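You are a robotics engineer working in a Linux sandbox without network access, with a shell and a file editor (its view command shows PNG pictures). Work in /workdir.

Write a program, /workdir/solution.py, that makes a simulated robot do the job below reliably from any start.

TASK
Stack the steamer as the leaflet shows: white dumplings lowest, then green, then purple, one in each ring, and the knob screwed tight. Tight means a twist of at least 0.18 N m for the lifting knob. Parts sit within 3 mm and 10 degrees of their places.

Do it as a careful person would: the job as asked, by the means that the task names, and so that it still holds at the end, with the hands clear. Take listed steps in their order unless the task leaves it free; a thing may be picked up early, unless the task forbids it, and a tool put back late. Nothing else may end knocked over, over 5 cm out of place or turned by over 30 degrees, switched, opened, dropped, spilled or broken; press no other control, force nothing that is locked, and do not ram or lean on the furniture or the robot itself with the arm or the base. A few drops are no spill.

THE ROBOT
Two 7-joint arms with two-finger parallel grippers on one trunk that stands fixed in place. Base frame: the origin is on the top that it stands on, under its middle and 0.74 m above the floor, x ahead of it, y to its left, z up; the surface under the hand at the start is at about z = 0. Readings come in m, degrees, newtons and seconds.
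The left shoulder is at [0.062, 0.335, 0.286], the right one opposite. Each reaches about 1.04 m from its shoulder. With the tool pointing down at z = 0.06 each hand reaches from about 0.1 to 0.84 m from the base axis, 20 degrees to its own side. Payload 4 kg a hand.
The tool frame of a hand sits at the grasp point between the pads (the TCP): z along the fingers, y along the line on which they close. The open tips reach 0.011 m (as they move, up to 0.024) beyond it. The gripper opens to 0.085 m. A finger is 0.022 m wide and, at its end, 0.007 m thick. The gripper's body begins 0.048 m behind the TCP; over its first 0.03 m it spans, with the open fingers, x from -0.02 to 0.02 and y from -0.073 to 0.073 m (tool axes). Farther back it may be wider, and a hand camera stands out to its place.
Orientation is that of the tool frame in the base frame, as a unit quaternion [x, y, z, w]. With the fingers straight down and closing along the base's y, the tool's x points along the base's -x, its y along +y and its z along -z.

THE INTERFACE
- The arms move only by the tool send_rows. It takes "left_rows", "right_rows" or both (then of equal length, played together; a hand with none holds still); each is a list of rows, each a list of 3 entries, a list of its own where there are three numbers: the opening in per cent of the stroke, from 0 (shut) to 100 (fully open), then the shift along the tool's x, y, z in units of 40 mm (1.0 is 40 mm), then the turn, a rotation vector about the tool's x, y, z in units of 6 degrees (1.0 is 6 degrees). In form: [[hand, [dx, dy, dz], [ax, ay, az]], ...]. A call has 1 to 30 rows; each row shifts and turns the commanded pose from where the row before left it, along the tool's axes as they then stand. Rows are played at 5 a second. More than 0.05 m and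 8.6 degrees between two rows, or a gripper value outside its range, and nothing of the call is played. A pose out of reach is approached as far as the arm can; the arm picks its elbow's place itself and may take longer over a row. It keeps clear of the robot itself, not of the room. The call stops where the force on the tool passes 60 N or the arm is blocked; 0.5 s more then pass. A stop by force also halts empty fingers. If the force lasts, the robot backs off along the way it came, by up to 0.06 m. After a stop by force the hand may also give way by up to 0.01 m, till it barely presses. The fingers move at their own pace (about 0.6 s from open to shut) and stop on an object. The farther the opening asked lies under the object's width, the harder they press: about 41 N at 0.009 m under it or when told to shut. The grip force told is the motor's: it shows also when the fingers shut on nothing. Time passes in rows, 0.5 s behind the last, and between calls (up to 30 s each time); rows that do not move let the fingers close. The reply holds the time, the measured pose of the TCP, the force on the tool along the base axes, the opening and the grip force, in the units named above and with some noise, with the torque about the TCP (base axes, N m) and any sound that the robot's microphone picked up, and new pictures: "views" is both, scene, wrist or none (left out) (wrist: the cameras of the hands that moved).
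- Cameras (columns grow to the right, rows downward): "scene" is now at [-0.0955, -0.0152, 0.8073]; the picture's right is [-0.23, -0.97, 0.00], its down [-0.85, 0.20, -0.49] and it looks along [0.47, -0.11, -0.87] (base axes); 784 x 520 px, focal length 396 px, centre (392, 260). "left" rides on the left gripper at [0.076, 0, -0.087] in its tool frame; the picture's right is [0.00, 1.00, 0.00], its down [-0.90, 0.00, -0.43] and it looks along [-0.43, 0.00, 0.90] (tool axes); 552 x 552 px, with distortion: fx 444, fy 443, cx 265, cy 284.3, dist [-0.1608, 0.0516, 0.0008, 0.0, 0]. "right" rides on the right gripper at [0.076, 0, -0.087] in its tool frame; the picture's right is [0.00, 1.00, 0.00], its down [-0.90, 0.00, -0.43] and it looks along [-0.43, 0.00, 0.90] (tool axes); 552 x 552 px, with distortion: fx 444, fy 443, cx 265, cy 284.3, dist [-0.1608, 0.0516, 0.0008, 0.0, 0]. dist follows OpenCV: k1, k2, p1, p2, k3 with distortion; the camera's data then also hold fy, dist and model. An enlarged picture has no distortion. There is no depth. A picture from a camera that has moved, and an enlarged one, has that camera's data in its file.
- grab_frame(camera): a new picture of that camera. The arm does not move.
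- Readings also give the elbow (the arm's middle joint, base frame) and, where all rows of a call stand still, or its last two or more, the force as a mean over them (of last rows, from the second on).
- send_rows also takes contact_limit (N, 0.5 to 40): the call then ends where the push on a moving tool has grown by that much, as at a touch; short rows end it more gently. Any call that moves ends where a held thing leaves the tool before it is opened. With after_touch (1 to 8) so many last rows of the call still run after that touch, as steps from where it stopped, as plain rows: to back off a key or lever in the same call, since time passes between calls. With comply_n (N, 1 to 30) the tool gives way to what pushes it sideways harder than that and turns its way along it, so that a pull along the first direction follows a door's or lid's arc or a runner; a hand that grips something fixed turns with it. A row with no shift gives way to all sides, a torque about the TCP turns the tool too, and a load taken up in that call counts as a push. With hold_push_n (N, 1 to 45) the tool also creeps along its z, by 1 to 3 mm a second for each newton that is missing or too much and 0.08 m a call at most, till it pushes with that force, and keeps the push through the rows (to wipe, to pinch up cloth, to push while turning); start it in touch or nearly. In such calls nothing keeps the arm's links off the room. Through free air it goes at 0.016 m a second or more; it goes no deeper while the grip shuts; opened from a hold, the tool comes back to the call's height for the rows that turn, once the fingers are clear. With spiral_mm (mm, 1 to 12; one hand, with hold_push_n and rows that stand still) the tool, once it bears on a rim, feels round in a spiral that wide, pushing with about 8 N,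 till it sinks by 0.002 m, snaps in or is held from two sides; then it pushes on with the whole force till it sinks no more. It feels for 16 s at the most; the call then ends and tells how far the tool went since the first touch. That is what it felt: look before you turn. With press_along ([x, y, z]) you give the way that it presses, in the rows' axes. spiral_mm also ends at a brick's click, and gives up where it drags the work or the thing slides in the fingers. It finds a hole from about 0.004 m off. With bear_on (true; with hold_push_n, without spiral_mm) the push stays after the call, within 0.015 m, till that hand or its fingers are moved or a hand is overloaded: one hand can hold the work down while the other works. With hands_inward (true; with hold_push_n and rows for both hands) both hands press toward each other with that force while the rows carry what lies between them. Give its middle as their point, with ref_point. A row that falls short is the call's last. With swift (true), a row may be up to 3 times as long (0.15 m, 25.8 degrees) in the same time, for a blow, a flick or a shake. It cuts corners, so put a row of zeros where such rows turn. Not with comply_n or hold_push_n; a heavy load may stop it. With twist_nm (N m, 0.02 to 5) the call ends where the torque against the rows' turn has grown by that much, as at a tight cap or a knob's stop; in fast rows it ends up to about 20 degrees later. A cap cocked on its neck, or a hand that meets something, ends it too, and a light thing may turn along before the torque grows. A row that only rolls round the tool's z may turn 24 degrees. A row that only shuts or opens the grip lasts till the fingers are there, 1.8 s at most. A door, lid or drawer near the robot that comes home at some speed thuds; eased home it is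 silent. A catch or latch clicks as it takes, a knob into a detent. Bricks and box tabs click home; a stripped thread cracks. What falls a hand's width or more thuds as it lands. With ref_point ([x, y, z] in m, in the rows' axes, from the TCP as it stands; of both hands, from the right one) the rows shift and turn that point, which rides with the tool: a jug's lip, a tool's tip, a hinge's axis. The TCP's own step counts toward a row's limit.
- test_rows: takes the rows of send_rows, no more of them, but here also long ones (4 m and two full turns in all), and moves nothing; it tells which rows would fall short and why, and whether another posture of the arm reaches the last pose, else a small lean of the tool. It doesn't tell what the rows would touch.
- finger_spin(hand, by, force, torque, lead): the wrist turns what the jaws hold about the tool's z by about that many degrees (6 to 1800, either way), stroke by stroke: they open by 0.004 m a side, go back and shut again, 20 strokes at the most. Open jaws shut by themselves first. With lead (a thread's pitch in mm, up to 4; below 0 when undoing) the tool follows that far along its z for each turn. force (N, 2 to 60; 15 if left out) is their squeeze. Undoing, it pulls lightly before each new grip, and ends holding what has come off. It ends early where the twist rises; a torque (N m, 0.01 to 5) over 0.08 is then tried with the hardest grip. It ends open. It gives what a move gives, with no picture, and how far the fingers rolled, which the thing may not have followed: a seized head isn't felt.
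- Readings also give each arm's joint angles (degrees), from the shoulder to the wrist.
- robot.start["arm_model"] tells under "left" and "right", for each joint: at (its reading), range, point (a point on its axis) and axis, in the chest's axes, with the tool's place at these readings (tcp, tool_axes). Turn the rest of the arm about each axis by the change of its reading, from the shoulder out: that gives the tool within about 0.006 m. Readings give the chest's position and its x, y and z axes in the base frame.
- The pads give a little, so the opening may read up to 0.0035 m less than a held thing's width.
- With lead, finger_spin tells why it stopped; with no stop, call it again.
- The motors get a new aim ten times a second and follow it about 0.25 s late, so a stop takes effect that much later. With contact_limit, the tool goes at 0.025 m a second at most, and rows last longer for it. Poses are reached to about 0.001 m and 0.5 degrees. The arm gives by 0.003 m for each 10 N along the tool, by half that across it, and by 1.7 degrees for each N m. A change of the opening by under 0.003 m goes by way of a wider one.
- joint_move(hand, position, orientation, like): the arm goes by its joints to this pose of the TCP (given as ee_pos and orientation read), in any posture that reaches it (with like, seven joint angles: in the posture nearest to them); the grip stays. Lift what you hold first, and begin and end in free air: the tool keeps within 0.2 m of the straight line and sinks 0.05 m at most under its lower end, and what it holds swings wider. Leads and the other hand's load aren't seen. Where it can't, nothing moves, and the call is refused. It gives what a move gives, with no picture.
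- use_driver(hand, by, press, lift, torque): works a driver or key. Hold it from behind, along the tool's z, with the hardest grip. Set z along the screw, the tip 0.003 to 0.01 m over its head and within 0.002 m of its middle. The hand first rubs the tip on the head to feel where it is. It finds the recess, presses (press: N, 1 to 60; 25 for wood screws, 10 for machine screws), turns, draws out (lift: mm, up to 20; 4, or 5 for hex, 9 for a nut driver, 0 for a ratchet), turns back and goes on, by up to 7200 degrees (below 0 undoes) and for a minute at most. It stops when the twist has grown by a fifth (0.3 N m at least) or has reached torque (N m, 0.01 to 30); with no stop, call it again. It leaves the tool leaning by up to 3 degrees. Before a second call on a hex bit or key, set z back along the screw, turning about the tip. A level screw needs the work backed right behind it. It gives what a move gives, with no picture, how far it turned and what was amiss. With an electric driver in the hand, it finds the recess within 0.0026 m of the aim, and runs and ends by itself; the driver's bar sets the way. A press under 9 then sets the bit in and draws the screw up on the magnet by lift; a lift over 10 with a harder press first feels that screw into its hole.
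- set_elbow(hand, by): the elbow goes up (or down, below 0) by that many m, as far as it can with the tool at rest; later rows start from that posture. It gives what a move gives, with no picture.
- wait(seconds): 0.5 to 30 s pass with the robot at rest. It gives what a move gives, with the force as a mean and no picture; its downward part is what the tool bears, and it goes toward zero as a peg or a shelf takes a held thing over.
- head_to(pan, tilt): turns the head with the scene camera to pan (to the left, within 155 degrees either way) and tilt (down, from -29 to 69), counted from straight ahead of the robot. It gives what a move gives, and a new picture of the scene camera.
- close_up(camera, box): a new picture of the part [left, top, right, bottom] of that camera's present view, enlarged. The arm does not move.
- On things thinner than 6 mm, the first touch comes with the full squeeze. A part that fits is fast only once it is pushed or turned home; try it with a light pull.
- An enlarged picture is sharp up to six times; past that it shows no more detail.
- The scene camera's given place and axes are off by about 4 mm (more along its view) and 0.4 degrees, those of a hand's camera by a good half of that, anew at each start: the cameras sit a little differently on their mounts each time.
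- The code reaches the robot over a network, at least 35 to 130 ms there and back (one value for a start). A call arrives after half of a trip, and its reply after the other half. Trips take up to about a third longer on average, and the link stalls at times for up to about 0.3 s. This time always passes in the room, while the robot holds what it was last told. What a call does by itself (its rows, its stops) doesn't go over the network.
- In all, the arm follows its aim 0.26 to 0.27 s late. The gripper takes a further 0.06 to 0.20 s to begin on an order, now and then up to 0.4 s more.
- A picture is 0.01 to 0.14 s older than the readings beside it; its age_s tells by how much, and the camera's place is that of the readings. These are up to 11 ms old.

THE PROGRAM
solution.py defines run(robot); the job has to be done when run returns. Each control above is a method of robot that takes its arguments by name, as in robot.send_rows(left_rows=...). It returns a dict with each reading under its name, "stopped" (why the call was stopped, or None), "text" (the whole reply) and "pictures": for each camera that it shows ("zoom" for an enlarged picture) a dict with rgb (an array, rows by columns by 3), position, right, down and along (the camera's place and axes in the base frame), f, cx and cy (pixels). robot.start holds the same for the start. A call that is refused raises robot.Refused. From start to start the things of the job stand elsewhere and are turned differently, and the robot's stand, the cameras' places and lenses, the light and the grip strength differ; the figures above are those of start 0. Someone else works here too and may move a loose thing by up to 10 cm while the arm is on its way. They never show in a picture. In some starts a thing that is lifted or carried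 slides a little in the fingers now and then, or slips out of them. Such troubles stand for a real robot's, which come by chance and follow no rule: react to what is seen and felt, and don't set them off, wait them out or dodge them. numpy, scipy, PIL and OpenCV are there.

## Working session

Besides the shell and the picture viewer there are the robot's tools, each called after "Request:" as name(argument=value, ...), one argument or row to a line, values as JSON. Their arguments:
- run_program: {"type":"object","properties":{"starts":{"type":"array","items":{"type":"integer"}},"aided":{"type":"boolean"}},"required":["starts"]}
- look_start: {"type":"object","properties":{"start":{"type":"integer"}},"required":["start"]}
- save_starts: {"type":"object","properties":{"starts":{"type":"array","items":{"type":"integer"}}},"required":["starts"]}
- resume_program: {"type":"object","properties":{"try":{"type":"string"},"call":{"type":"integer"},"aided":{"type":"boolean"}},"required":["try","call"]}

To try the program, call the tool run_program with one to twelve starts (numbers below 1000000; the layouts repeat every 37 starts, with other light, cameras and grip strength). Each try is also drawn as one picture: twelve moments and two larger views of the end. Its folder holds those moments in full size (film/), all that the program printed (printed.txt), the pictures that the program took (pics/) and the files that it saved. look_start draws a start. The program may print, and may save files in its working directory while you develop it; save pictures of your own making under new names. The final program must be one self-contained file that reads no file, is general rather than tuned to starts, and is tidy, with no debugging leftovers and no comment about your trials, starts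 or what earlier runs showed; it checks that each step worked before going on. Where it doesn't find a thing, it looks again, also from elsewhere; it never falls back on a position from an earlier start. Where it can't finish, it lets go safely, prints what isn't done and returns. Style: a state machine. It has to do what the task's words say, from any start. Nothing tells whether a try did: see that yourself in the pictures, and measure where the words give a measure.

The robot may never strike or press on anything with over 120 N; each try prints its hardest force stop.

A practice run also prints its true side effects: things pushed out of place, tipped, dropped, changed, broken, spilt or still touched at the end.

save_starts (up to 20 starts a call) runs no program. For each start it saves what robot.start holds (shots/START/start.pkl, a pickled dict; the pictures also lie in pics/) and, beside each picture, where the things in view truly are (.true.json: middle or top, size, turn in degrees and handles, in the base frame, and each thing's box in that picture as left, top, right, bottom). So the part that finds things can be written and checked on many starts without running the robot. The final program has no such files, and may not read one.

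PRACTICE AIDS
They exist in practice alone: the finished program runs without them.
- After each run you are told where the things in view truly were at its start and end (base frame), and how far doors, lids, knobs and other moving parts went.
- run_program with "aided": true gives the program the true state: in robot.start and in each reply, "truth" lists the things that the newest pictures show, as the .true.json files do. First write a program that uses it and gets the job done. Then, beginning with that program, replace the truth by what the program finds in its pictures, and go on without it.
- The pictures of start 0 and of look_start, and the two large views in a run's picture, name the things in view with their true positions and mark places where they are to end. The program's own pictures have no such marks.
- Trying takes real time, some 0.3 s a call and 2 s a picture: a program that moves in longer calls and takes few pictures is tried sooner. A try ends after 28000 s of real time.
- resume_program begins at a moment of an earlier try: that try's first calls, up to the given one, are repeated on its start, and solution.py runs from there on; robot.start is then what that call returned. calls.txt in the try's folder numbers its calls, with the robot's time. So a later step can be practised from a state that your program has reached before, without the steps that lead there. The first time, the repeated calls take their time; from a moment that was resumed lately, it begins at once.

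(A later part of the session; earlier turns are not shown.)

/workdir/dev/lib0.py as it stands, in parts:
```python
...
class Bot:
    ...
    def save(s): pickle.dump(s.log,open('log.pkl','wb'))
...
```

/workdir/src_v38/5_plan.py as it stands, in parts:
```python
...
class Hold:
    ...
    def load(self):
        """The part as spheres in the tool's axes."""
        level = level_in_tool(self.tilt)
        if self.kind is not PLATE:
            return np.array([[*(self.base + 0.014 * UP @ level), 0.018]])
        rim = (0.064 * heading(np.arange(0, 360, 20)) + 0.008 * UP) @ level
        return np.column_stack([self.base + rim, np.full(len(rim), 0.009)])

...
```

View /workdir/tmp/final_ends.png

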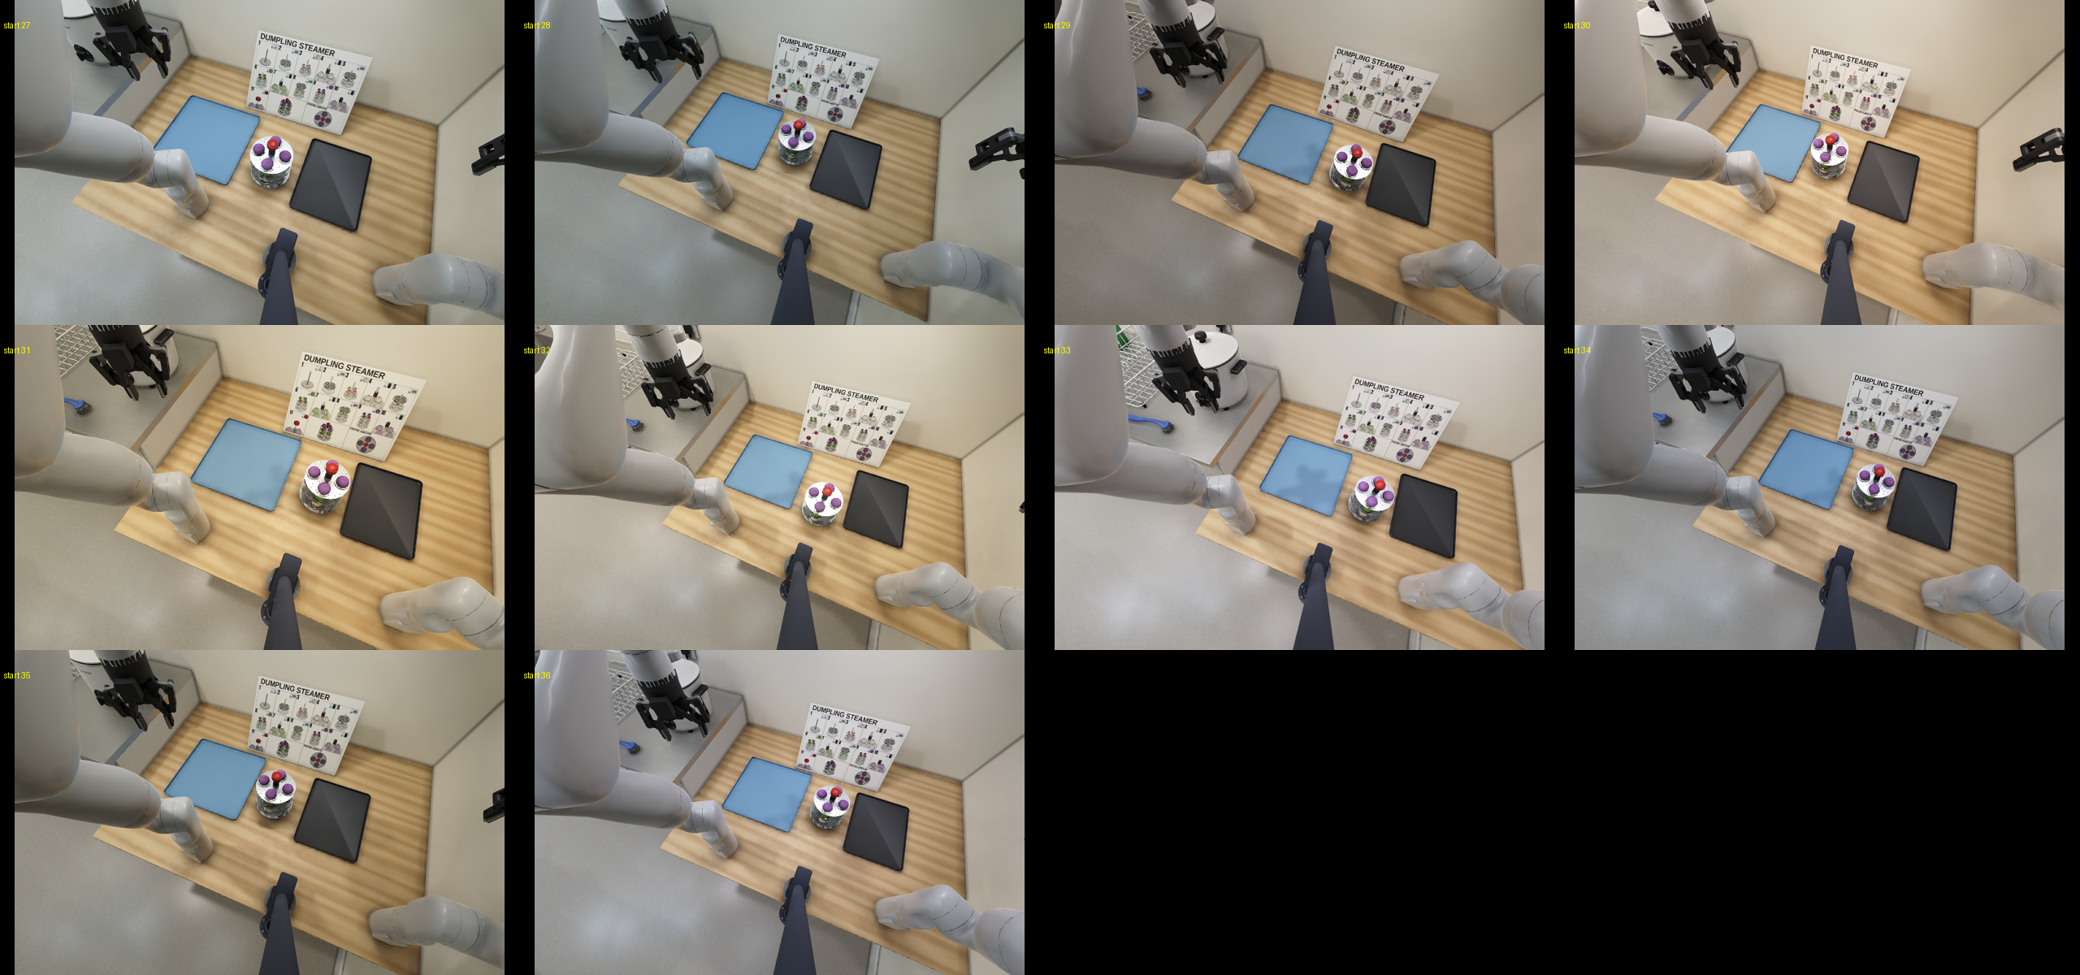

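```bash
cd /workdir; sed -n 1362,1585p solution.py; for s in 27 28 29 30 31 32 33 34 35 36; do echo -n "$s: "; awk '{c[$4]++} END{for(k in c) printf "%s=%d ", k, c[k]; print ""}' runs/038_start$s/calls.txt; ls runs/038_start$s/pics/*.png | wc -l; done; cat runs/038_start34/pics/011_left.json; ls runs/038_start34/pics/*.png | xargs -n1 basename | tr '\n' ' '; sed -n 77,115p solution.py
```

```text
class Hand:
    """One arm with its gripper and camera, and the pose that it was last told to take."""

    def __init__(self, body, name):
        self.body = body
        self.name = name
        self.arm = Arm(body.robot.start, name)
        self.opening = STROKE
        self.rest = self.arm.rest_posture(0)
        self.parked = False
        self.calibrated = False
        self.aim_at(*self.frame)

    def reading(self, what):
        return np.array(self.body.readings[f"{self.name}_{what}"])

    @property
    def frame(self):
        return self.reading("ee_pos"), Rotation.from_quat(self.reading("orientation")).as_matrix()

    @property
    def pose(self):
        return pose_of(*self.frame)

    @property
    def joints(self):
        return np.radians(self.reading("joint angles"))

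    def spheres(self):
        points = self.arm.forward(self.joints[None])[2][0]
        return np.vstack([placed_spheres(hand_spheres(float(self.reading("opening"))), *self.frame),
                          self.arm.link_spheres(points)])

    def aim_at(self, position, axes):
        self.aim_position, self.aim_axes = np.array(position), axes

    def correct_aim(self):
        """Draw the remembered pose towards the measured one, which scatters round the true one."""
        position, axes = self.frame
        turn = Rotation.from_matrix(axes @ self.aim_axes.T).as_rotvec()
        if np.linalg.norm(position - self.aim_position) > 0.005 or np.linalg.norm(turn) > 0.025:
            self.aim_at(position, axes)
        else:
            self.aim_at(self.aim_position + 0.4 * (position - self.aim_position),
                        Rotation.from_rotvec(0.2 * turn).as_matrix() @ self.aim_axes)

    def sampled(self, legs, speed):
        """The poses, one for each row, that lead along the legs and ease in and out of each."""
        start, result = pose_of(self.aim_position, self.aim_axes), []
        for leg in legs:
            leg = np.array(leg, float).reshape(-1, 5)
            leg[:, 3] -= 360 * np.round((leg[0, 3] - start[3]) / 360)
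            way = np.append(0, route_length(start, leg))
            if way[-1] < 0.02 and len(legs) > 1:
                continue
            full_rows = way[-1] * 0.2 / speed
            shares = np.ones(int(np.ceil(full_rows + 1)) if full_rows > 0.5 else 1)
            shares[[0, -1]] = 0.5
            stops = np.cumsum(shares) / shares.sum() * way[-1]
            result.extend(np.column_stack([np.interp(stops, way, column) for column in np.vstack([start, leg]).T]))
            start = leg[-1]
        return result

    def paced(self, poses):
        """The poses, with more between them where a joint could not keep up and the elbow would stray."""
        poses = np.array([pose_of(self.aim_position, self.aim_axes), *poses])
        postures = self.arm.follow(self.joints[None], poses[None])[0][0]
        counts = np.ceil(np.degrees(np.abs(np.diff(postures, axis=0)).max(1)) / JOINT_STEP).clip(1, 4)
        return [pose for *ends, count in zip(poses, poses[1:], counts) for pose in straight(*ends, int(count))]

    def rows_through(self, poses):
        position, axes, rows = self.aim_position, self.aim_axes, []
        for pose in poses:
            goal = tool_axes(pose)
            turn = Rotation.from_matrix(axes.T @ goal).as_rotvec(degrees=True)
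            rows.append([100 * self.opening / STROKE, ((pose[:3] - position) @ axes / 0.04).tolist(),
                         (turn / 6).tolist()])
            position, axes = pose[:3], goal
        return rows

    def send(self, rows, **options):
        reply = self.body.call("send_rows", **{f"{self.name}_rows": rows}, **options)
        self.parked = False
        return reply["stopped"] or ("out of reach" if "out of reach" in reply["text"] else None)

    def move(self, *legs, speed=0.2, touch=None):
        """Go along the legs.  With `touch` (N), stop at a contact and return whether there was one."""
        poses = self.paced(self.sampled(legs, speed))
        options = {} if touch is None else {"contact_limit": touch}
        for first in range(0, len(poses), 30):
            part = poses[first:first + 30]
            stopped = self.send(self.rows_through(part), **options)
            if stopped:
                self.aim_at(*self.frame)
                if "left the tool" in stopped:
                    raise Slipped
                if touch is None or "as much as was asked" not in stopped:
                    raise Hindered(stopped)
                return True
            self.aim_at(part[-1][:3], tool_axes(part[-1]))
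            self.correct_aim()
        return False

    def settle(self, pose, within=0.0006):
        """Go to a pose nearby, and again while the hand is off to the side."""
        for _ in range(4):
            self.move(pose, speed=0.08)
            if apart(self.pose, pose) < within:
                break

    def feel_down(self, pose, force, beyond=0.003):
        """Lower the hand to a little under a pose, slowly at the end.

        Returns how far over that pose it met something, or None.
        """
        near = shifted(pose, 0.005 * UP)
        touched = self.aim_position[2] > near[2] + 0.001 and self.move(near, speed=0.025, touch=force)
        touched = touched or self.move(shifted(pose, -beyond * UP), speed=0.007, touch=force)
        over = self.pose[2] - pose[2]
        return over if touched or over > 0.0025 - beyond else None

    def in_reach(self, *legs):
        """Whether the robot itself expects to get through these legs."""
        poses = self.sampled(legs, 0.2)
        poses = poses[(len(poses) - 1) % (1 + len(poses) // 30)::1 + len(poses) // 30]
        return not poses or "fall short" not in self.body.call(
            "test_rows", **{f"{self.name}_rows": self.rows_through(poses)})["text"]

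    def grip(self, opening):
        """Set the fingers, and return how far apart they end."""
        self.opening = opening
        self.send(self.still_rows(1))
        return float(self.reading("opening"))

    def still_rows(self, count, turn=0.0):
        return [[100 * self.opening / STROKE, [0, 0, 0], [0, 0, turn / count / 6]]] * count

    def roll(self, angle, step, **options):
        """Turn about the tool's z, by at most `step` a row.  Returns whether the twist ended it."""
        stopped = self.send(self.still_rows(max(int(np.ceil(abs(angle) / step)), 1), angle), **options)
        self.aim_at(*self.frame)
        if stopped in (None, "out of reach"):
            return False
        if "torque grew" not in stopped:
            raise Hindered(stopped)
        return True

    def feel_round(self, force, width):
        """Push down, feeling round in a spiral till the held part sinks."""
        self.send(self.still_rows(1), hold_push_n=force, spiral_mm=width / MM,
                  press_along=(-UP @ self.aim_axes).tolist())
        self.aim_at(*self.frame)

    def room_to_roll(self):
        """How far the joints let the tool turn clockwise and anticlockwise, after a move."""
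        return np.abs(self.body.readings.get(f"{self.name} joints allow a turn about the tool's z of", (150, 150)))

    def swing_to(self, joints):
        tcp, tool = (part[0] for part in self.arm.forward(joints[None])[:2])
        reply = self.body.call("joint_move", hand=self.name, position=tcp.tolist(),
                               orientation=Rotation.from_matrix(tool).as_quat().tolist(),
                               like=np.degrees(joints).tolist())
        self.parked = False
        self.aim_at(tcp, tool)
        self.correct_aim()
        if reply["stopped"]:
            raise Hindered(reply["stopped"])


class Body:
    """The robot: its newest readings, its hands, and what is known of its cameras."""

    def __init__(self, robot):
        self.robot = robot
        self.readings = robot.start
        self.hands = [Hand(self, name) for name in HANDS]
        self.mounts = {camera: np.zeros(6) for camera in ("scene", *HANDS)}
        self.tints = {camera: np.zeros(3) for camera in ("scene", *HANDS)}

    def call(self, control, **arguments):
        reply = getattr(self.robot, control)(**arguments)
        if "left_ee_pos" in reply:
            self.readings = reply
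        return reply

    def other(self, hand):
        return self.hands[1 - self.hands.index(hand)]

    def spheres(self):
        return np.vstack([TRUNK, *(part for hand in self.hands for part in (hand.arm.pillar, hand.spheres()))])

    def view(self, camera, picture, blinds=(), robot=None):
        return View(picture, self.mounts[camera], self.tints[camera],
                    self.spheres() if robot is None else robot, blinds)

    def look(self, hand, blinds=()):
        """A new view from a hand.  Its camera's place is reckoned from the TCP, by which the hand is led."""
        picture = self.call("grab_frame", camera=hand.name)["pictures"][hand.name]
        position, axes = hand.frame
        return self.view(hand.name, {**picture, "position": position + axes @ CAMERA_PLACE}, blinds)

    def turn_head(self, pan, tilt, blinds=()):
        return self.view("scene", self.call("head_to", pan=pan, tilt=tilt)["pictures"]["scene"], blinds)

    def enlarge(self, camera, view, points):
        """An enlarged view of the part of `view` that holds these points, or `view` if they are outside."""
        pixels = view.project(points)
        half = np.max(np.ptp(pixels, axis=0) / view.size) * view.size / 2
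        half = np.clip(half, view.size / 12, view.size / 2 - 1)
        middle = (pixels.min(0) + pixels.max(0)) / 2
        if (middle < 0).any() or (middle > view.size).any():
            return view
        middle = np.clip(middle, half, view.size - half)
        box = [int(round(edge)) for edge in (*(middle - half), *(middle + half))]
        picture = self.call("close_up", camera=camera, box=box)["pictures"]["zoom"]
        return self.view(camera, {**picture, "position": view.picture["position"]}, view.blinds)


# ---------------------------------------------------------------- what is known of the table

RING_SLACK = 0.0022         # how far a dumpling may be seen from the middle of its ring
KEPT_SLACK = 0.0028         # the same for one that has already passed
ELBOW_ROOM = 0.106          # nearer to the rod, a part may be out of reach once the stack is tall

27: joint_move=36 send_rows=422 grab_frame=89 head_to=4 close_up=7 test_rows=89 
103
28: joint_move=24 send_rows=410 grab_frame=89 head_to=4 close_up=7 test_rows=82 
103
29: joint_move=28 send_rows=414 grab_frame=89 head_to=4 close_up=7 test_rows=84 
103
30: joint_move=36 send_rows=421 grab_frame=89 head_to=4 close_up=7 test_rows=89 
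103
31: joint_move=26 send_rows=389 grab_frame=86 head_to=4 close_up=7 test_rows=81 
100
32: joint_move=24 send_rows=421 grab_frame=96 head_to=4 close_up=7 test_rows=89 
110
33: joint_move=48 send_rows=405 grab_frame=92 head_to=4 close_up=7 test_rows=98 
106
34: joint_move=24 send_rows=393 grab_frame=86 head_to=4 close_up=7 test_rows=80 
100
35: joint_move=22 send_rows=425 grab_frame=91 head_to=4 close_up=7 test_rows=83 
105
36: joint_move=24 send_rows=401 grab_frame=88 head_to=4 close_up=7 test_rows=81 
102
{"position": [0.2653, 0.445, 0.5355], "right": [0.4991, -0.8665, -0.0034], "down": [-0.7828, -0.4526, 0.4271], "along": [-0.3716, -0.2105, -0.9043], "f": 444.0, "cx": 265.0, "cy": 284.3, "fy": 443.0, "dist": [-0.1608, 0.0516, 0.0008, 0.0, 0], "model": "radial", "age_s": 0.112}000_left.png 000_right.png 000_scene.png 001_scene.png 002_scene.png 011_left.png 012_right.png 013_scene.png 014_zoom.png 015_scene.png 016_zoom.png 017_zoom.png 018_zoom.png 019_zoom.png 020_zoom.png 025_left.png 028_left.png 032_left.png 035_left.png 037_left.png 038_zoom.png 048_left.png 050_left.png 062_left.png 074_left.png 084_right.png 093_right.png 096_right.png 100_right.png 103_right.png 106_right.png 114_right.png 124_right.png 127_right.png 130_right.png 139_right.png 156_left.png 164_right.png 166_right.png 175_right.png 190_left.png 198_right.png 200_right.png 207_right.png 216_right.png 219_right.png 222_right.png 239_right.png 242_right.png 244_right.png 252_right.png 264_right.png 268_right.png 270_right.png 280_right.png 292_right.png 295_right.png 297_right.png 305_right.png 314_right.png 317_right.png 319_right.png 328_right.png 338_right.png 341_right.png 343_right.png 352_right.png 360_right.png 368_left.png 370_left.png 386_left.png 393_right.png 395_right.png 403_right.png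 413_right.png 417_right.png 419_right.png 427_right.png 435_right.png 438_right.png 440_right.png 448_right.png 457_right.png 460_right.png 462_right.png 470_right.png 479_right.png 482_right.png 484_right.png 491_right.png 500_right.png 503_right.png 505_right.png 523_right.png 526_right.png 528_right.png 545_right.png 548_right.png 634_right.png 642_left.png def dumpling(colour):
    outline = ((16, 0), (18.4, 4), (19.6, 8.5), (19.6, 12.7), (18.3, 17), (15.5, 21.4),
               (10.6, 25.5), (4.4, 30.5))
    return Kind(f"{colour} dumpling", colour, 4, outline, 0.038, 0.054, 0.034, 0.0058,
                (-16, -25, -35), (122, 143))


STAND = Kind("stand", "steel", 1, ((74, 0), (74, 12)))
PLATE = Kind("plate", "steel", 3, ((72, 0), (72, 2)), 0.022, 0.031, 0.0, 0.004, (50,))
SLEEVE = Kind("sleeve", "black", 3, ((11, 0), (11, 31)), 0.022, 0.038, 0.0, 0.012, (50,), (90,))
KNOB = Kind("knob", "red", 1, ((11, 0), (17.4, 5), (17.4, 18), (13, 21), (5, 22.5)),
            0.035, 0.052, 0.0, 0.006, (0,), (90, 180))
BORE = Kind("sleeve's bore", "black", 3, ((6.2, 31),))
ROD_END = Kind("rod's end", "bright", 1, ((2, 186),))
DUMPLINGS = tuple(dumpling(colour) for colour in ("white", "green", "purple"))
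SMALL = (*DUMPLINGS, SLEEVE, KNOB)

# The leaflet's steps as (part, tier).
STEPS = tuple((kind, tier) for tier, filling in enumerate(DUMPLINGS)
              for kind in (PLATE, filling, filling, filling, filling, SLEEVE)) + ((KNOB, 3),)

COLLAR_TOP = 0.028          # the lowest plate rests here
TIER = 0.048                # one hub and one sleeve
HUB_HEIGHT = 0.017
PLATE_SKIN = 0.002
RING_CIRCLE = 0.046
ROD_SIDE = 0.008
ROD_SHOULDER = 0.166        # the square section ends here
ROD_TOP = 0.186
KNOB_LOOSE = 0.179          # the knob's base when it rests on the thread's first turn
TRAY_FLOOR = 0.004
TRAY_RIM = 0.0135
TALLEST = 0.031             # of the small parts
MOVED = 0.11                # how far from its place a part may turn up
TABLE_WIDTH = 1.195
LEAFLET_WIDTH = 0.42
LEAFLET_LENGTH = 0.31
LEAFLET_LEAN = 28.0
```

```bash
cd /workdir; cat > tmp/trace_final.py <<'E'
import json,glob,os,sys,numpy as np
for s in range(27,37):
    d=f'runs/038_start{s}'
    calls=[l.split() for l in open(d+'/calls.txt')]
    P=[]
    for f in sorted(glob.glob(d+'/pics/*.json')):
        n=os.path.basename(f)[:-5]; k,cam=n.split('_')
        if cam not in('left','right') or int(k)<15: continue
        j=json.load(open(f)); p=np.array(j['position']); r=np.array(j['right']); dn=np.array(j['down']); a=np.array(j['along'])
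        z=0.903*a-0.43*dn; x=-0.43*a-0.903*dn
        tcp=p-0.076*x+0.087*z
        P.append((int(k),cam[0],p,tcp,np.degrees(np.arccos(-z[2]/np.linalg.norm(z))),a))
    # the rod: where most downward cameras are
    cams=np.array([q[2][:2] for q in P])
    c=max(cams,key=lambda c:(np.linalg.norm(cams-c,axis=1)<0.02).sum())
    print(f'== {s} rod',c.round(3))
    line=[];cy=0
    for k,h,p,t,tilt,a in P:
        if np.linalg.norm(p[:2]-c)<0.022 and a[2]<-0.9:
            if line: cy+=1;print(f' {cy:2d}',' '.join(line),f'| I{k}')
            else: print('     ',f'I{k}')
            line=[]
        else:
            line.append(f'{k}{h}({t[0]*100:.0f},{t[1]*100:.0f},{t[2]*100:.0f})')
    print('  ',line)
E
python tmp/trace_final.py
```

```text
== 27 rod [0.282 0.136]
  1 25l(40,54,16) 35l(46,43,14) 38l(44,55,16) | I42
      I44
  2 55l(42,39,11) 57l(42,35,6) 66l(29,14,24) | I79
      I88
  3 91r(38,11,16) 96r(31,17,18) | I99
  4 103r(39,-1,13) 105r(38,-2,7) 113r(33,14,9) | I126
  5 129r(33,-10,13) 132r(32,-10,6) 143r(29,9,9) | I152
  6 156r(33,-27,12) 158r(32,-27,6) 166r(23,13,9) | I176
  7 179r(46,-27,13) 181r(46,-28,6) 189r(28,18,9) | I199
  8 207l(46,22,11) 209l(44,19,7) | I227
  9 235r(41,46,11) 237r(41,50,6) 245r(29,13,24) | I256
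 10 259r(45,10,12) 261r(46,9,6) 272r(28,9,14) | I283
 11 291l(9,-8,12) 293l(8,-6,6) 301l(33,14,14) | I315
 12 319r(27,-15,13) 321r(26,-17,6) 328r(23,13,14) | I338
 13 341r(36,-16,13) 343r(37,-17,6) 353r(28,18,14) | I363
 14 366r(30,32,11) 368r(29,35,7) | I383
 15 391l(29,54,11) 393l(26,52,6) 402l(27,13,24) | I415
 16 422l(11,10,12) 424l(10,12,6) 435l(29,9,19) | I447
 17 450r(43,-9,13) 452r(45,-9,7) 461r(23,13,19) | I469
 18 472r(17,-18,12) 474r(14,-19,6) 485r(34,14,19) | I493
 19 500l(25,-27,12) 502l(23,-28,6) 510l(28,19,19) | I523
 20 531r(12,15,11) 533r(15,14,7) | I548
 21 555l(24,33,12) 558l(20,33,7) | I575
 22 578r(31,-4,13) 580r(31,-4,6) | I598
 23 601r(28,14,24) 694r(28,14,20) | I698
   []
== 28 rod [0.37  0.137]
  1 25l(46,38,16) 28l(52,43,14) 32l(51,34,16) | I35
      I38
  2 43l(48,30,11) 45l(47,34,6) 55l(36,13,24) | I67
      I77
  3 80r(45,9,16) 85r(40,15,18) | I88
  4 92r(42,2,13) 94r(41,-0,6) 103r(32,14,9) | I112
  5 116r(34,-9,13) 118r(35,-11,7) 126r(37,9,9) | I139
  6 142r(17,0,12) 144r(17,-1,6) 156r(36,19,9) | I169
  7 178r(30,-29,12) 180r(28,-29,6) 188r(42,14,9) | I203
  8 206l(49,6,11) 209l(52,9,7) 212l(35,32,12) 214l(33,35,7) | I237
  9 240l(34,48,11) 242l(31,51,6) 253l(36,13,24) | I265
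 10 268l(33,-1,13) 270l(32,-2,6) 278l(42,14,14) | I289
 11 297r(26,-10,13) 299r(25,-10,6) 306r(37,9,14) | I318
 12 321r(58,-12,12) 323r(58,-11,6) 332r(32,14,14) | I342
 13 345r(37,-28,12) 347r(36,-29,6) 356r(37,19,14) | I372
 14 380r(50,5,11) 382r(48,9,7) | I397
 15 400r(44,47,11) 402r(46,50,6) | I409
      I419
 16 422r(24,20,12) 424r(25,20,6) 433r(32,14,19) | I444
 17 451l(17,13,12) 453l(16,15,6) 460l(37,9,19) | I472
 18 479r(57,-21,12) 481r(55,-21,6) 489r(42,14,19) | I500
 19 507l(11,-5,12) 510l(12,-5,12) 512l(9,-4,6) 521l(37,19,19) | I530
 20 533l(29,32,12) 535l(25,33,7) | I553
 21 556l(50,16,12) 558l(50,16,6) | I573
 22 577l(37,14,24) 661l(37,14,20) | I665
   []
== 29 rod [ 0.32 -0.02]
  1 25l(44,17,16) 28l(49,10,13) 32l(50,18,16) | I35
      I38
  2 49l(47,24,11) 51l(47,20,6) | I60
      I71
      I80
  3 89r(41,-4,16) 92r(31,2,19) | I96
  4 99r(17,-12,12) 102r(17,-14,6) 111r(31,3,9) | I126
  5 134r(60,-29,12) 137r(60,-27,6) 145r(37,-2,9) | I155
  6 158r(30,-42,12) 160r(28,-41,6) 164r(44,-45,12) 166r(42,-45,6) 177r(32,-7,9) | I190
  7 198r(24,-47,12) 201r(25,-47,12) 203r(22,-47,6) 214r(27,-2,9) | I226
  8 234l(51,9,11) 236l(50,6,7) | I252
  9 260r(33,33,11) 262r(30,35,6) 270r(32,-3,24) | I281
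 10 284r(51,-5,13) 286r(52,-5,6) 295r(31,3,14) | I306
 11 309r(39,-23,13) 312r(39,-25,6) 320r(37,-2,14) | I328
 12 332r(16,-19,12) 334r(14,-22,6) 341r(27,-2,14) | I350
 13 353r(51,-42,12) 355r(52,-43,6) 362r(32,-7,14) | I373
 14 382l(33,18,12) 384l(30,17,7) | I402
 15 410r(46,32,11) 412r(46,35,6) 420r(32,-2,24) | I431
 16 434r(46,3,12) 436r(45,3,6) 443r(37,-2,19) | I452
 17 455r(31,-19,13) 457r(30,-18,7) 464r(32,-7,19) | I475
 18 479r(46,-17,13) 481r(46,-15,6) 489r(31,3,19) | I500
 19 503r(30,-29,12) 505r(28,-32,7) 513r(26,-2,19) | I524
 20 527r(25,17,11) 529r(21,18,7) | I549
 21 552r(17,8,12) 554r(17,8,6) | I570
 22 573r(32,-2,24) 666r(32,-2,20) | I675
   []
== 30 rod [0.307 0.144]
  1 25l(40,54,16) 34l(46,43,14) 37l(44,55,16) | I41
      I43
  2 54l(42,39,11) 56l(42,35,6) 65l(31,15,24) | I76
      I85
  3 88r(38,10,16) 92r(27,13,18) | I95
  4 99r(22,-3,13) 101r(23,-4,7) 109r(25,15,9) | I118
  5 122r(28,-14,13) 124r(28,-15,7) 133r(35,15,9) | I145
  6 149r(60,-16,12) 151r(60,-14,6) 160r(31,10,9) | I170
  7 178l(32,-27,12) 180l(31,-29,6) 191l(31,20,9) | I205
  8 209r(21,18,11) 211r(20,22,7) | I232
  9 235r(40,47,11) 237r(41,51,6) | I248
      I258
 10 262r(43,7,12) 264r(43,8,6) 275r(31,10,14) | I283
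 11 291l(13,3,12) 293l(10,2,6) 301l(36,15,14) | I313
 12 317r(11,-16,12) 319r(10,-19,6) 327r(25,15,14) | I339
 13 346l(19,-26,12) 348l(19,-28,6) 356l(31,20,14) | I371
 14 378l(45,23,11) 380l(44,19,7) | I396
 15 404l(29,49,11) 406l(26,51,6) | I414
      I429
 16 436l(17,8,12) 438l(18,10,6) 447l(31,10,19) | I456
 17 459l(37,-4,13) 461l(38,-4,7) 470l(35,15,19) | I482
 18 485r(15,-5,12) 487r(13,-6,6) 495r(25,15,19) | I503
 19 510l(41,-15,13) 513l(41,-17,6) 522l(31,20,19) | I534
 20 537r(14,18,11) 539r(13,21,7) | I554
 21 558r(16,29,12) 560r(14,29,6) | I574
 22 577r(31,-3,13) 579r(31,-3,6) | I596
 23 599r(31,15,24) 692r(31,15,20) | I696
   []
== 31 rod [ 0.347 -0.029]
  1 25l(46,38,16) 34l(51,28,14) 37l(49,40,16) | I41
      I43
  2 48l(47,15,11) 51l(47,19,6) 59l(33,-3,24) | I73
      I82
  3 91r(42,-7,16) 94r(30,-4,18) | I98
  4 107l(13,-21,12) 109l(12,-22,6) 117l(39,-2,9) | I131
  5 135r(28,-30,12) 137r(26,-32,7) 145r(29,-2,9) | I155
  6 158r(46,-39,13) 160r(46,-40,6) 169r(34,3,9) | I181
  7 184r(59,-33,12) 187r(61,-34,6) 197r(34,-7,9) | I210
  8 213l(49,-5,12) 215l(52,-3,7) | I232
  9 235l(33,32,11) 237l(31,35,6) 247l(33,-3,24) | I256
 10 259l(48,-5,12) 261l(47,-5,6) 268l(39,-2,14) | I277
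 11 280l(21,-6,12) 282l(20,-7,6) 290l(34,3,14) | I301
 12 309r(40,-40,12) 311r(39,-41,6) 322r(29,-2,14) | I333
 13 341l(20,-36,12) 343l(18,-38,6) 350l(34,-7,14) | I359
 14 362l(21,23,11) 364l(17,23,7) | I381
 15 388r(46,31,11) 390r(47,35,6) | I399
      I408
 16 412r(41,-18,13) 414r(40,-17,6) 422r(39,-2,19) | I430
 17 433r(18,-13,12) 435r(17,-16,6) 445r(29,-2,19) | I453
 18 456r(40,-23,13) 458r(41,-24,6) 465r(34,2,19) | I474
 19 477r(49,-26,13) 479r(50,-27,7) 489r(34,-7,19) | I498
 20 501r(17,6,11) 503r(20,4,7) | I520
 21 528l(31,15,13) 530l(31,15,6) | I545
 22 548l(34,-2,24) 634l(34,-2,20) | I643
   []
== 32 rod [ 0.26  -0.017]
  1 25l(44,17,16) 28l(47,10,14) 32l(43,22,16) | I35
      I38
  2 43l(47,15,11) 45l(47,19,6) 54l(25,-1,24) | I67
      I77
  3 86r(35,-3,16) 89r(25,3,18) | I93
  4 96r(46,6,12) 99r(47,4,6) 107r(27,4,9) | I117
  5 121r(46,-13,13) 123r(46,-14,6) 131r(31,-1,9) | I144
  6 147r(33,-42,12) 149r(31,-41,6) 160r(21,0,9) | I174
  7 183r(27,-43,12) 185r(25,-43,6) 192r(26,-6,9) | I207
  8 215r(22,17,11) 217r(18,18,7) | I238
  9 241r(33,33,11) 243r(30,36,6) | I250
      I260
 10 263r(46,-2,12) 266r(47,-3,6) 273r(26,4,14) | I283
 11 286r(28,-23,12) 288r(26,-26,7) 295r(31,-1,14) | I306
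 12 309r(32,-2,20) 311r(30,-1,14) 319r(31,-2,14) | I327
 13 335l(18,-28,12) 337l(16,-28,6) 345l(25,-6,14) | I354
 14 361r(38,-38,12) 363r(37,-39,6) 371r(21,-0,14) | I379
 15 382r(34,20,12) 384r(32,23,7) | I402
 16 405r(45,32,11) 407r(46,35,6) | I415
      I426
 17 429r(40,-3,12) 431r(39,-4,6) 439r(31,-1,19) | I448
 18 451r(20,-17,12) 453r(18,-18,6) 460r(21,-0,19) | I469
 19 472r(36,-19,13) 474r(36,-20,7) 481r(27,4,19) | I490
 20 493r(48,-31,12) 495r(50,-33,7) | I506
 21 509r(48,-30,10) 512r(52,-30,10) 515r(52,-37,10) 519r(48,-31,13) 521r(49,-33,7) 528r(26,-6,19) | I536
 22 544r(14,20,11) 546r(10,22,6) | I563
 23 571l(33,15,13) 573l(33,15,6) | I590
 24 593l(26,-1,24) 687l(26,-1,20) | I691
   []
== 33 rod [ 0.317 -0.109]
  1 25l(45,24,16) 28l(51,18,14) 32l(50,26,16) | I35
      I38
  2 49l(47,14,11) 51l(46,10,6) 61l(32,-10,24) | I73
      I83
  3 86r(24,-6,16) 90r(36,-9,18) | I98
  4 102l(46,-7,12) 104l(47,-6,6) 113l(31,-15,9) | I123
  5 131r(17,-13,12) 133r(16,-16,6) 141r(32,-5,9) | I155
  6 163r(36,-35,13) 165r(35,-36,7) 173r(37,-11,9) | I186
  7 194r(30,-51,12) 196r(27,-51,6) 204r(27,-10,9) | I217
  8 221l(20,0,11) 223l(16,-1,7) | I239
  9 247r(33,23,11) 249r(31,26,6) | I260
 10 263r(33,23,11) 265r(31,25,6) | I280
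 11 288r(34,23,11) 290r(31,25,6) 298r(32,-11,24) | I309
 12 312r(24,-26,12) 314r(21,-26,6) 325r(37,-11,14) | I337
 13 345r(39,-29,13) 347r(38,-30,7) 355r(32,-6,14) | I367
 14 370r(49,-40,13) 372r(49,-42,7) 383r(27,-10,14) | I396
 15 404r(43,-49,12) 406r(43,-50,6) 413r(32,-16,14) | I427
 16 430l(20,8,11) 432l(16,7,7) | I450
 17 457r(46,22,11) 459r(46,25,6) 467r(32,-11,24) | I475
 18 478r(52,-12,12) 480r(54,-12,6) 487r(32,-6,19) | I496
 19 503l(17,-27,12) 505l(14,-28,6) 512l(37,-10,19) | I522
 20 529r(63,-45,12) 531r(63,-43,6) 539r(32,-15,19) | I548
 21 551r(54,-53,12) 553r(55,-52,6) 562r(27,-10,19) | I570
 22 578l(37,18,12) 580l(34,17,7) | I595
 23 599l(19,-9,12) 601l(19,-10,6) | I618
 24 621l(32,-11,24) 697l(32,-11,20) | I706
   []
== 34 rod [ 0.346 -0.02 ]
  1 25l(44,17,16) 28l(49,10,14) 32l(51,18,16) | I35
      I37
  2 48l(47,24,11) 50l(47,20,6) | I62
      I74
      I84
  3 93r(43,-6,16) 96r(35,2,18) | I100
  4 103r(15,-19,12) 106r(14,-22,6) 114r(33,3,9) | I124
  5 127r(29,-30,13) 130r(27,-31,7) 139r(39,-1,9) | I156
  6 164r(60,-27,12) 166r(59,-25,6) 175r(35,-7,9) | I190
  7 198r(43,-41,13) 200r(43,-43,6) 207r(30,-2,9) | I216
  8 219r(23,-2,11) 222r(20,1,7) | I239
  9 242r(33,33,11) 244r(30,36,6) 252r(35,-3,24) | I264
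 10 268r(47,-8,12) 270r(46,-7,6) 280r(39,-2,14) | I292
 11 295r(45,-16,13) 297r(46,-15,7) 305r(35,-7,14) | I314
 12 317r(35,-27,13) 319r(34,-27,6) 328r(30,-2,14) | I338
 13 341r(29,-42,12) 343r(27,-41,6) 352r(34,3,14) | I360
 14 368l(36,16,12) 370l(33,15,7) | I386
 15 393r(45,32,11) 395r(46,35,6) 403r(35,-2,24) | I413
 16 417r(49,0,12) 419r(48,1,6) 427r(35,-7,19) | I435
 17 438r(20,-6,12) 440r(19,-7,6) 448r(34,3,19) | I457
 18 460r(41,-25,13) 462r(42,-26,6) 470r(29,-2,19) | I479
 19 482r(55,-41,12) 484r(55,-42,6) 491r(39,-2,19) | I500
 20 503r(16,7,11) 505r(19,6,7) | I523
 21 526r(14,17,13) 528r(14,17,6) | I545
 22 548r(35,-2,24) 634r(35,-2,20) | I642
   []
== 35 rod [0.359 0.146]
  1 25l(46,37,16) 28l(51,43,14) 32l(51,35,16) | I35
      I38
  2 43l(48,30,11) 45l(47,34,6) 54l(34,14,24) | I67
      I76
  3 80r(43,10,16) 85r(38,17,18) | I88
  4 92r(22,1,12) 94r(20,1,6) 105r(35,10,9) | I117
  5 121r(29,-8,13) 123r(28,-8,7) 127r(35,-12,13) 129r(33,-12,7) 137r(40,15,9) | I149
  6 153r(58,-14,12) 155r(57,-13,6) 164r(30,15,9) | I173
  7 176r(45,-21,12) 178r(45,-23,6) 186r(35,20,9) | I202
  8 205l(33,34,11) 207l(30,36,7) | I233
  9 236l(34,49,11) 238l(31,51,6) 246l(34,14,24) | I254
 10 262r(21,19,12) 264r(23,19,6) 273r(30,15,14) | I282
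 11 287r(48,10,12) 289r(47,11,6) 296r(35,10,14) | I305
 12 308r(41,-4,13) 310r(40,-3,7) 319r(40,15,14) | I327
 13 330r(34,-27,12) 332r(32,-28,6) 341r(35,20,14) | I354
 14 361r(18,25,11) 363r(17,29,7) | I381
 15 384r(44,47,11) 386r(46,50,6) | I397
      I408
 16 416l(17,7,12) 418l(16,8,6) 426l(35,10,19) | I436
 17 439l(49,-6,13) 441l(51,-6,6) 449l(40,15,19) | I459
 18 462l(15,-2,12) 464l(13,-2,6) 472l(35,20,19) | I481
 19 489r(21,-12,12) 491r(19,-13,6) 499r(30,15,19) | I507
 20 515l(37,32,12) 517l(34,29,7) | I533
 21 537l(28,32,12) 539l(24,32,7) | I557
 22 560r(21,8,13) 562r(21,8,6) | I582
 23 585r(35,15,24) 678r(35,15,20) | I682
   []
== 36 rod [ 0.365 -0.016]
  1 25l(45,39,16) 34l(51,28,14) 37l(49,39,16) | I41
      I43
  2 48l(47,15,11) 50l(47,19,6) 60l(36,-2,24) | I71
      I80
  3 89r(44,-6,16) 92r(36,3,19) | I96
  4 99r(49,-1,12) 102r(49,-2,6) 110r(37,3,9) | I121
  5 125r(37,-18,13) 127r(37,-19,6) 135r(41,-2,9) | I150
  6 158r(16,-18,12) 160r(15,-20,6) 168r(31,-0,9) | I178
  7 183r(60,-27,12) 185r(60,-25,6) 194r(35,-6,9) | I210
  8 213l(18,-6,11) 215l(21,-4,6) 219l(48,0,11) 221l(49,3,7) | I239
  9 242l(33,33,11) 244l(31,36,6) 252l(35,-2,24) | I264
 10 267l(21,4,12) 269l(20,3,6) 277l(37,3,14) | I286
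 11 294r(44,-30,13) 296r(43,-32,7) 304r(41,-2,14) | I313
 12 316r(30,-43,12) 318r(28,-42,6) 327r(35,-7,14) | I336
 13 340r(49,-17,13) 342r(50,-15,7) 351r(31,-0,14) | I360
 14 363r(17,-3,11) 365r(13,-3,7) | I382
 15 389l(46,32,11) 391l(47,35,6) 402l(36,-2,24) | I413
 16 421r(43,-17,13) 423r(43,-16,6) 430r(35,-6,19) | I440
 17 444r(29,-18,13) 446r(27,-18,7) 454r(41,-2,19) | I462
 18 465r(28,-30,12) 467r(25,-30,7) 478r(31,-0,19) | I487
 19 490r(58,-32,12) 492r(59,-33,6) 500r(37,4,19) | I509
 20 512r(30,19,12) 514r(27,22,7) | I532
 21 535r(26,13,13) 537r(26,13,6) | I555
 22 558r(36,-1,24) 645r(36,-1,20) | I653
   []
```

```bash
cd /workdir; cat > tmp/sheet_final.py <<'E'
from PIL import Image, ImageDraw
import glob,sys
def sheet(rows,out,sz=300):
    W=max(len(r[1]) for r in rows)
    M=Image.new('RGB',(W*sz,len(rows)*sz))
    for y,(s,ks) in enumerate(rows):
        for x,k in enumerate(ks):
            f=glob.glob(f'runs/038_start{s}/pics/{k:03d}_*.png')[0]
            im=Image.open(f).convert('RGB').resize((sz,sz))
            d=ImageDraw.Draw(im); d.rectangle((0,0,60,14),fill=0); d.text((2,2),f'{s}:{k}',fill=(255,255,0))
            M.paste(im,(x*sz,y*sz))
    M.save(out)
sheet([(33,[249,260,263,265,280,288,290]),(32,[495,506,509,512,515,519,521]),(32,[288,295,306,309,311,319,327]),(27,[523,531,533,548,555,558,575]),(30,[534,537,539,554,558,560,574])],'tmp/final_a.png',280)
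sheet([(28,[206,209,212,214,237,507,510]),(29,[158,160,164,166,198,201,203]),(35,[121,123,127,129,517,533,539]),(36,[213,215,219,221,239])],'tmp/final_b.png',280)
E
python tmp/sheet_final.py; for r in "33 249 298" "32 495 521" "27 533 555" "30 539 558" "35 517 537" "35 123 129" "29 160 166" "28 209 214" "36 215 221"; do set -- $r; echo "== $1"; sed -n "$2,$3p" runs/038_start$1/calls.txt | awk '{printf "%s:%s:%s ", $1,$2,substr($4,1,4)}'; echo; done
```

```text
== 33
249:422.1:test 250:426.5:send 251:426.7:grab 252:429.0:send 253:429.2:grab 254:430.8:send 255:431.7:send 256:433.8:send 257:434.9:send 258:435.1:test 259:437.7:send 260:440.6:send 261:440.8:grab 262:441.9:send 263:442.8:send 264:443.7:send 265:449.3:send 266:451.4:send 267:452.5:send 268:454.0:send 269:454.3:test 270:456.0:send 271:456.2:grab 272:457.1:test 273:463.0:send 274:463.2:grab 275:464.9:send 276:465.0:grab 277:466.1:send 278:467.0:send 279:467.9:send 280:468.8:send 281:470.8:send 282:471.9:send 283:472.1:test 284:474.8:send 285:477.7:send 286:477.9:grab 287:479.1:send 288:480.8:send 289:482.7:send 290:484.0:send 291:485.5:send 292:485.9:test 293:488.7:send 294:491.0:join 295:493.6:join 296:493.7:test 297:496.8:send 298:497.0:grab 
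== 32
495:742.4:send 496:742.4:grab 497:743.9:send 498:743.9:grab 499:744.8:send 500:746.8:send 501:747.9:send 502:748.0:test 503:750.6:send 504:753.0:send 505:754.0:send 506:754.7:send 507:757.1:send 508:768.0:send 509:769.0:send 510:770.6:send 511:771.6:send 512:773.0:send 513:773.2:test 514:775.0:send 515:775.0:grab 516:775.6:test 517:780.0:send 518:782.3:join 519:784.9:join 520:785.0:test 521:787.5:send 
== 27
533:857.1:send 534:858.8:send 535:859.1:test 536:861.8:send 537:864.1:send 538:865.1:send 539:866.0:send 540:866.8:send 541:867.7:send 542:869.1:send 543:871.2:send 544:872.2:send 545:873.7:send 546:874.2:test 547:876.6:send 548:876.8:grab 549:877.3:test 550:879.7:send 551:879.9:grab 552:882.5:send 553:883.9:send 554:884.7:send 555:886.5:send 
== 30
539:833.5:send 540:834.2:send 541:835.6:send 542:837.5:send 543:838.4:send 544:839.8:send 545:840.0:test 546:843.2:send 547:843.3:grab 548:843.7:test 549:845.5:send 550:845.5:grab 551:849.4:send 552:850.9:send 553:852.4:send 554:859.2:send 555:860.6:send 556:865.0:send 557:865.9:send 558:866.7:send 
== 35
517:787.4:send 518:789.4:send 519:790.9:send 520:791.1:test 521:793.7:send 522:795.9:send 523:796.9:send 524:797.7:send 525:798.5:send 526:799.3:send 527:800.7:send 528:802.9:send 529:804.0:send 530:805.5:send 531:805.7:test 532:807.8:send 533:807.9:grab 534:808.3:test 535:810.1:send 536:810.2:grab 537:812.1:send 
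== 35
123:179.1:send 124:179.4:test 125:182.8:send 126:182.9:grab 127:184.0:test 128:188.4:send 129:188.5:grab 
== 29
160:257.9:test 161:262.5:send 162:262.5:grab 163:263.5:test 164:268.5:send 165:271.0:join 166:273.7:join 
== 28
209:328.3:send 210:328.4:grab 211:329.5:send 212:330.3:send 213:331.1:send 214:331.9:send 
== 36
215:332.2:send 216:333.3:send 217:333.4:test 218:336.0:send 219:339.4:send 220:339.4:grab 221:340.5:send 
```

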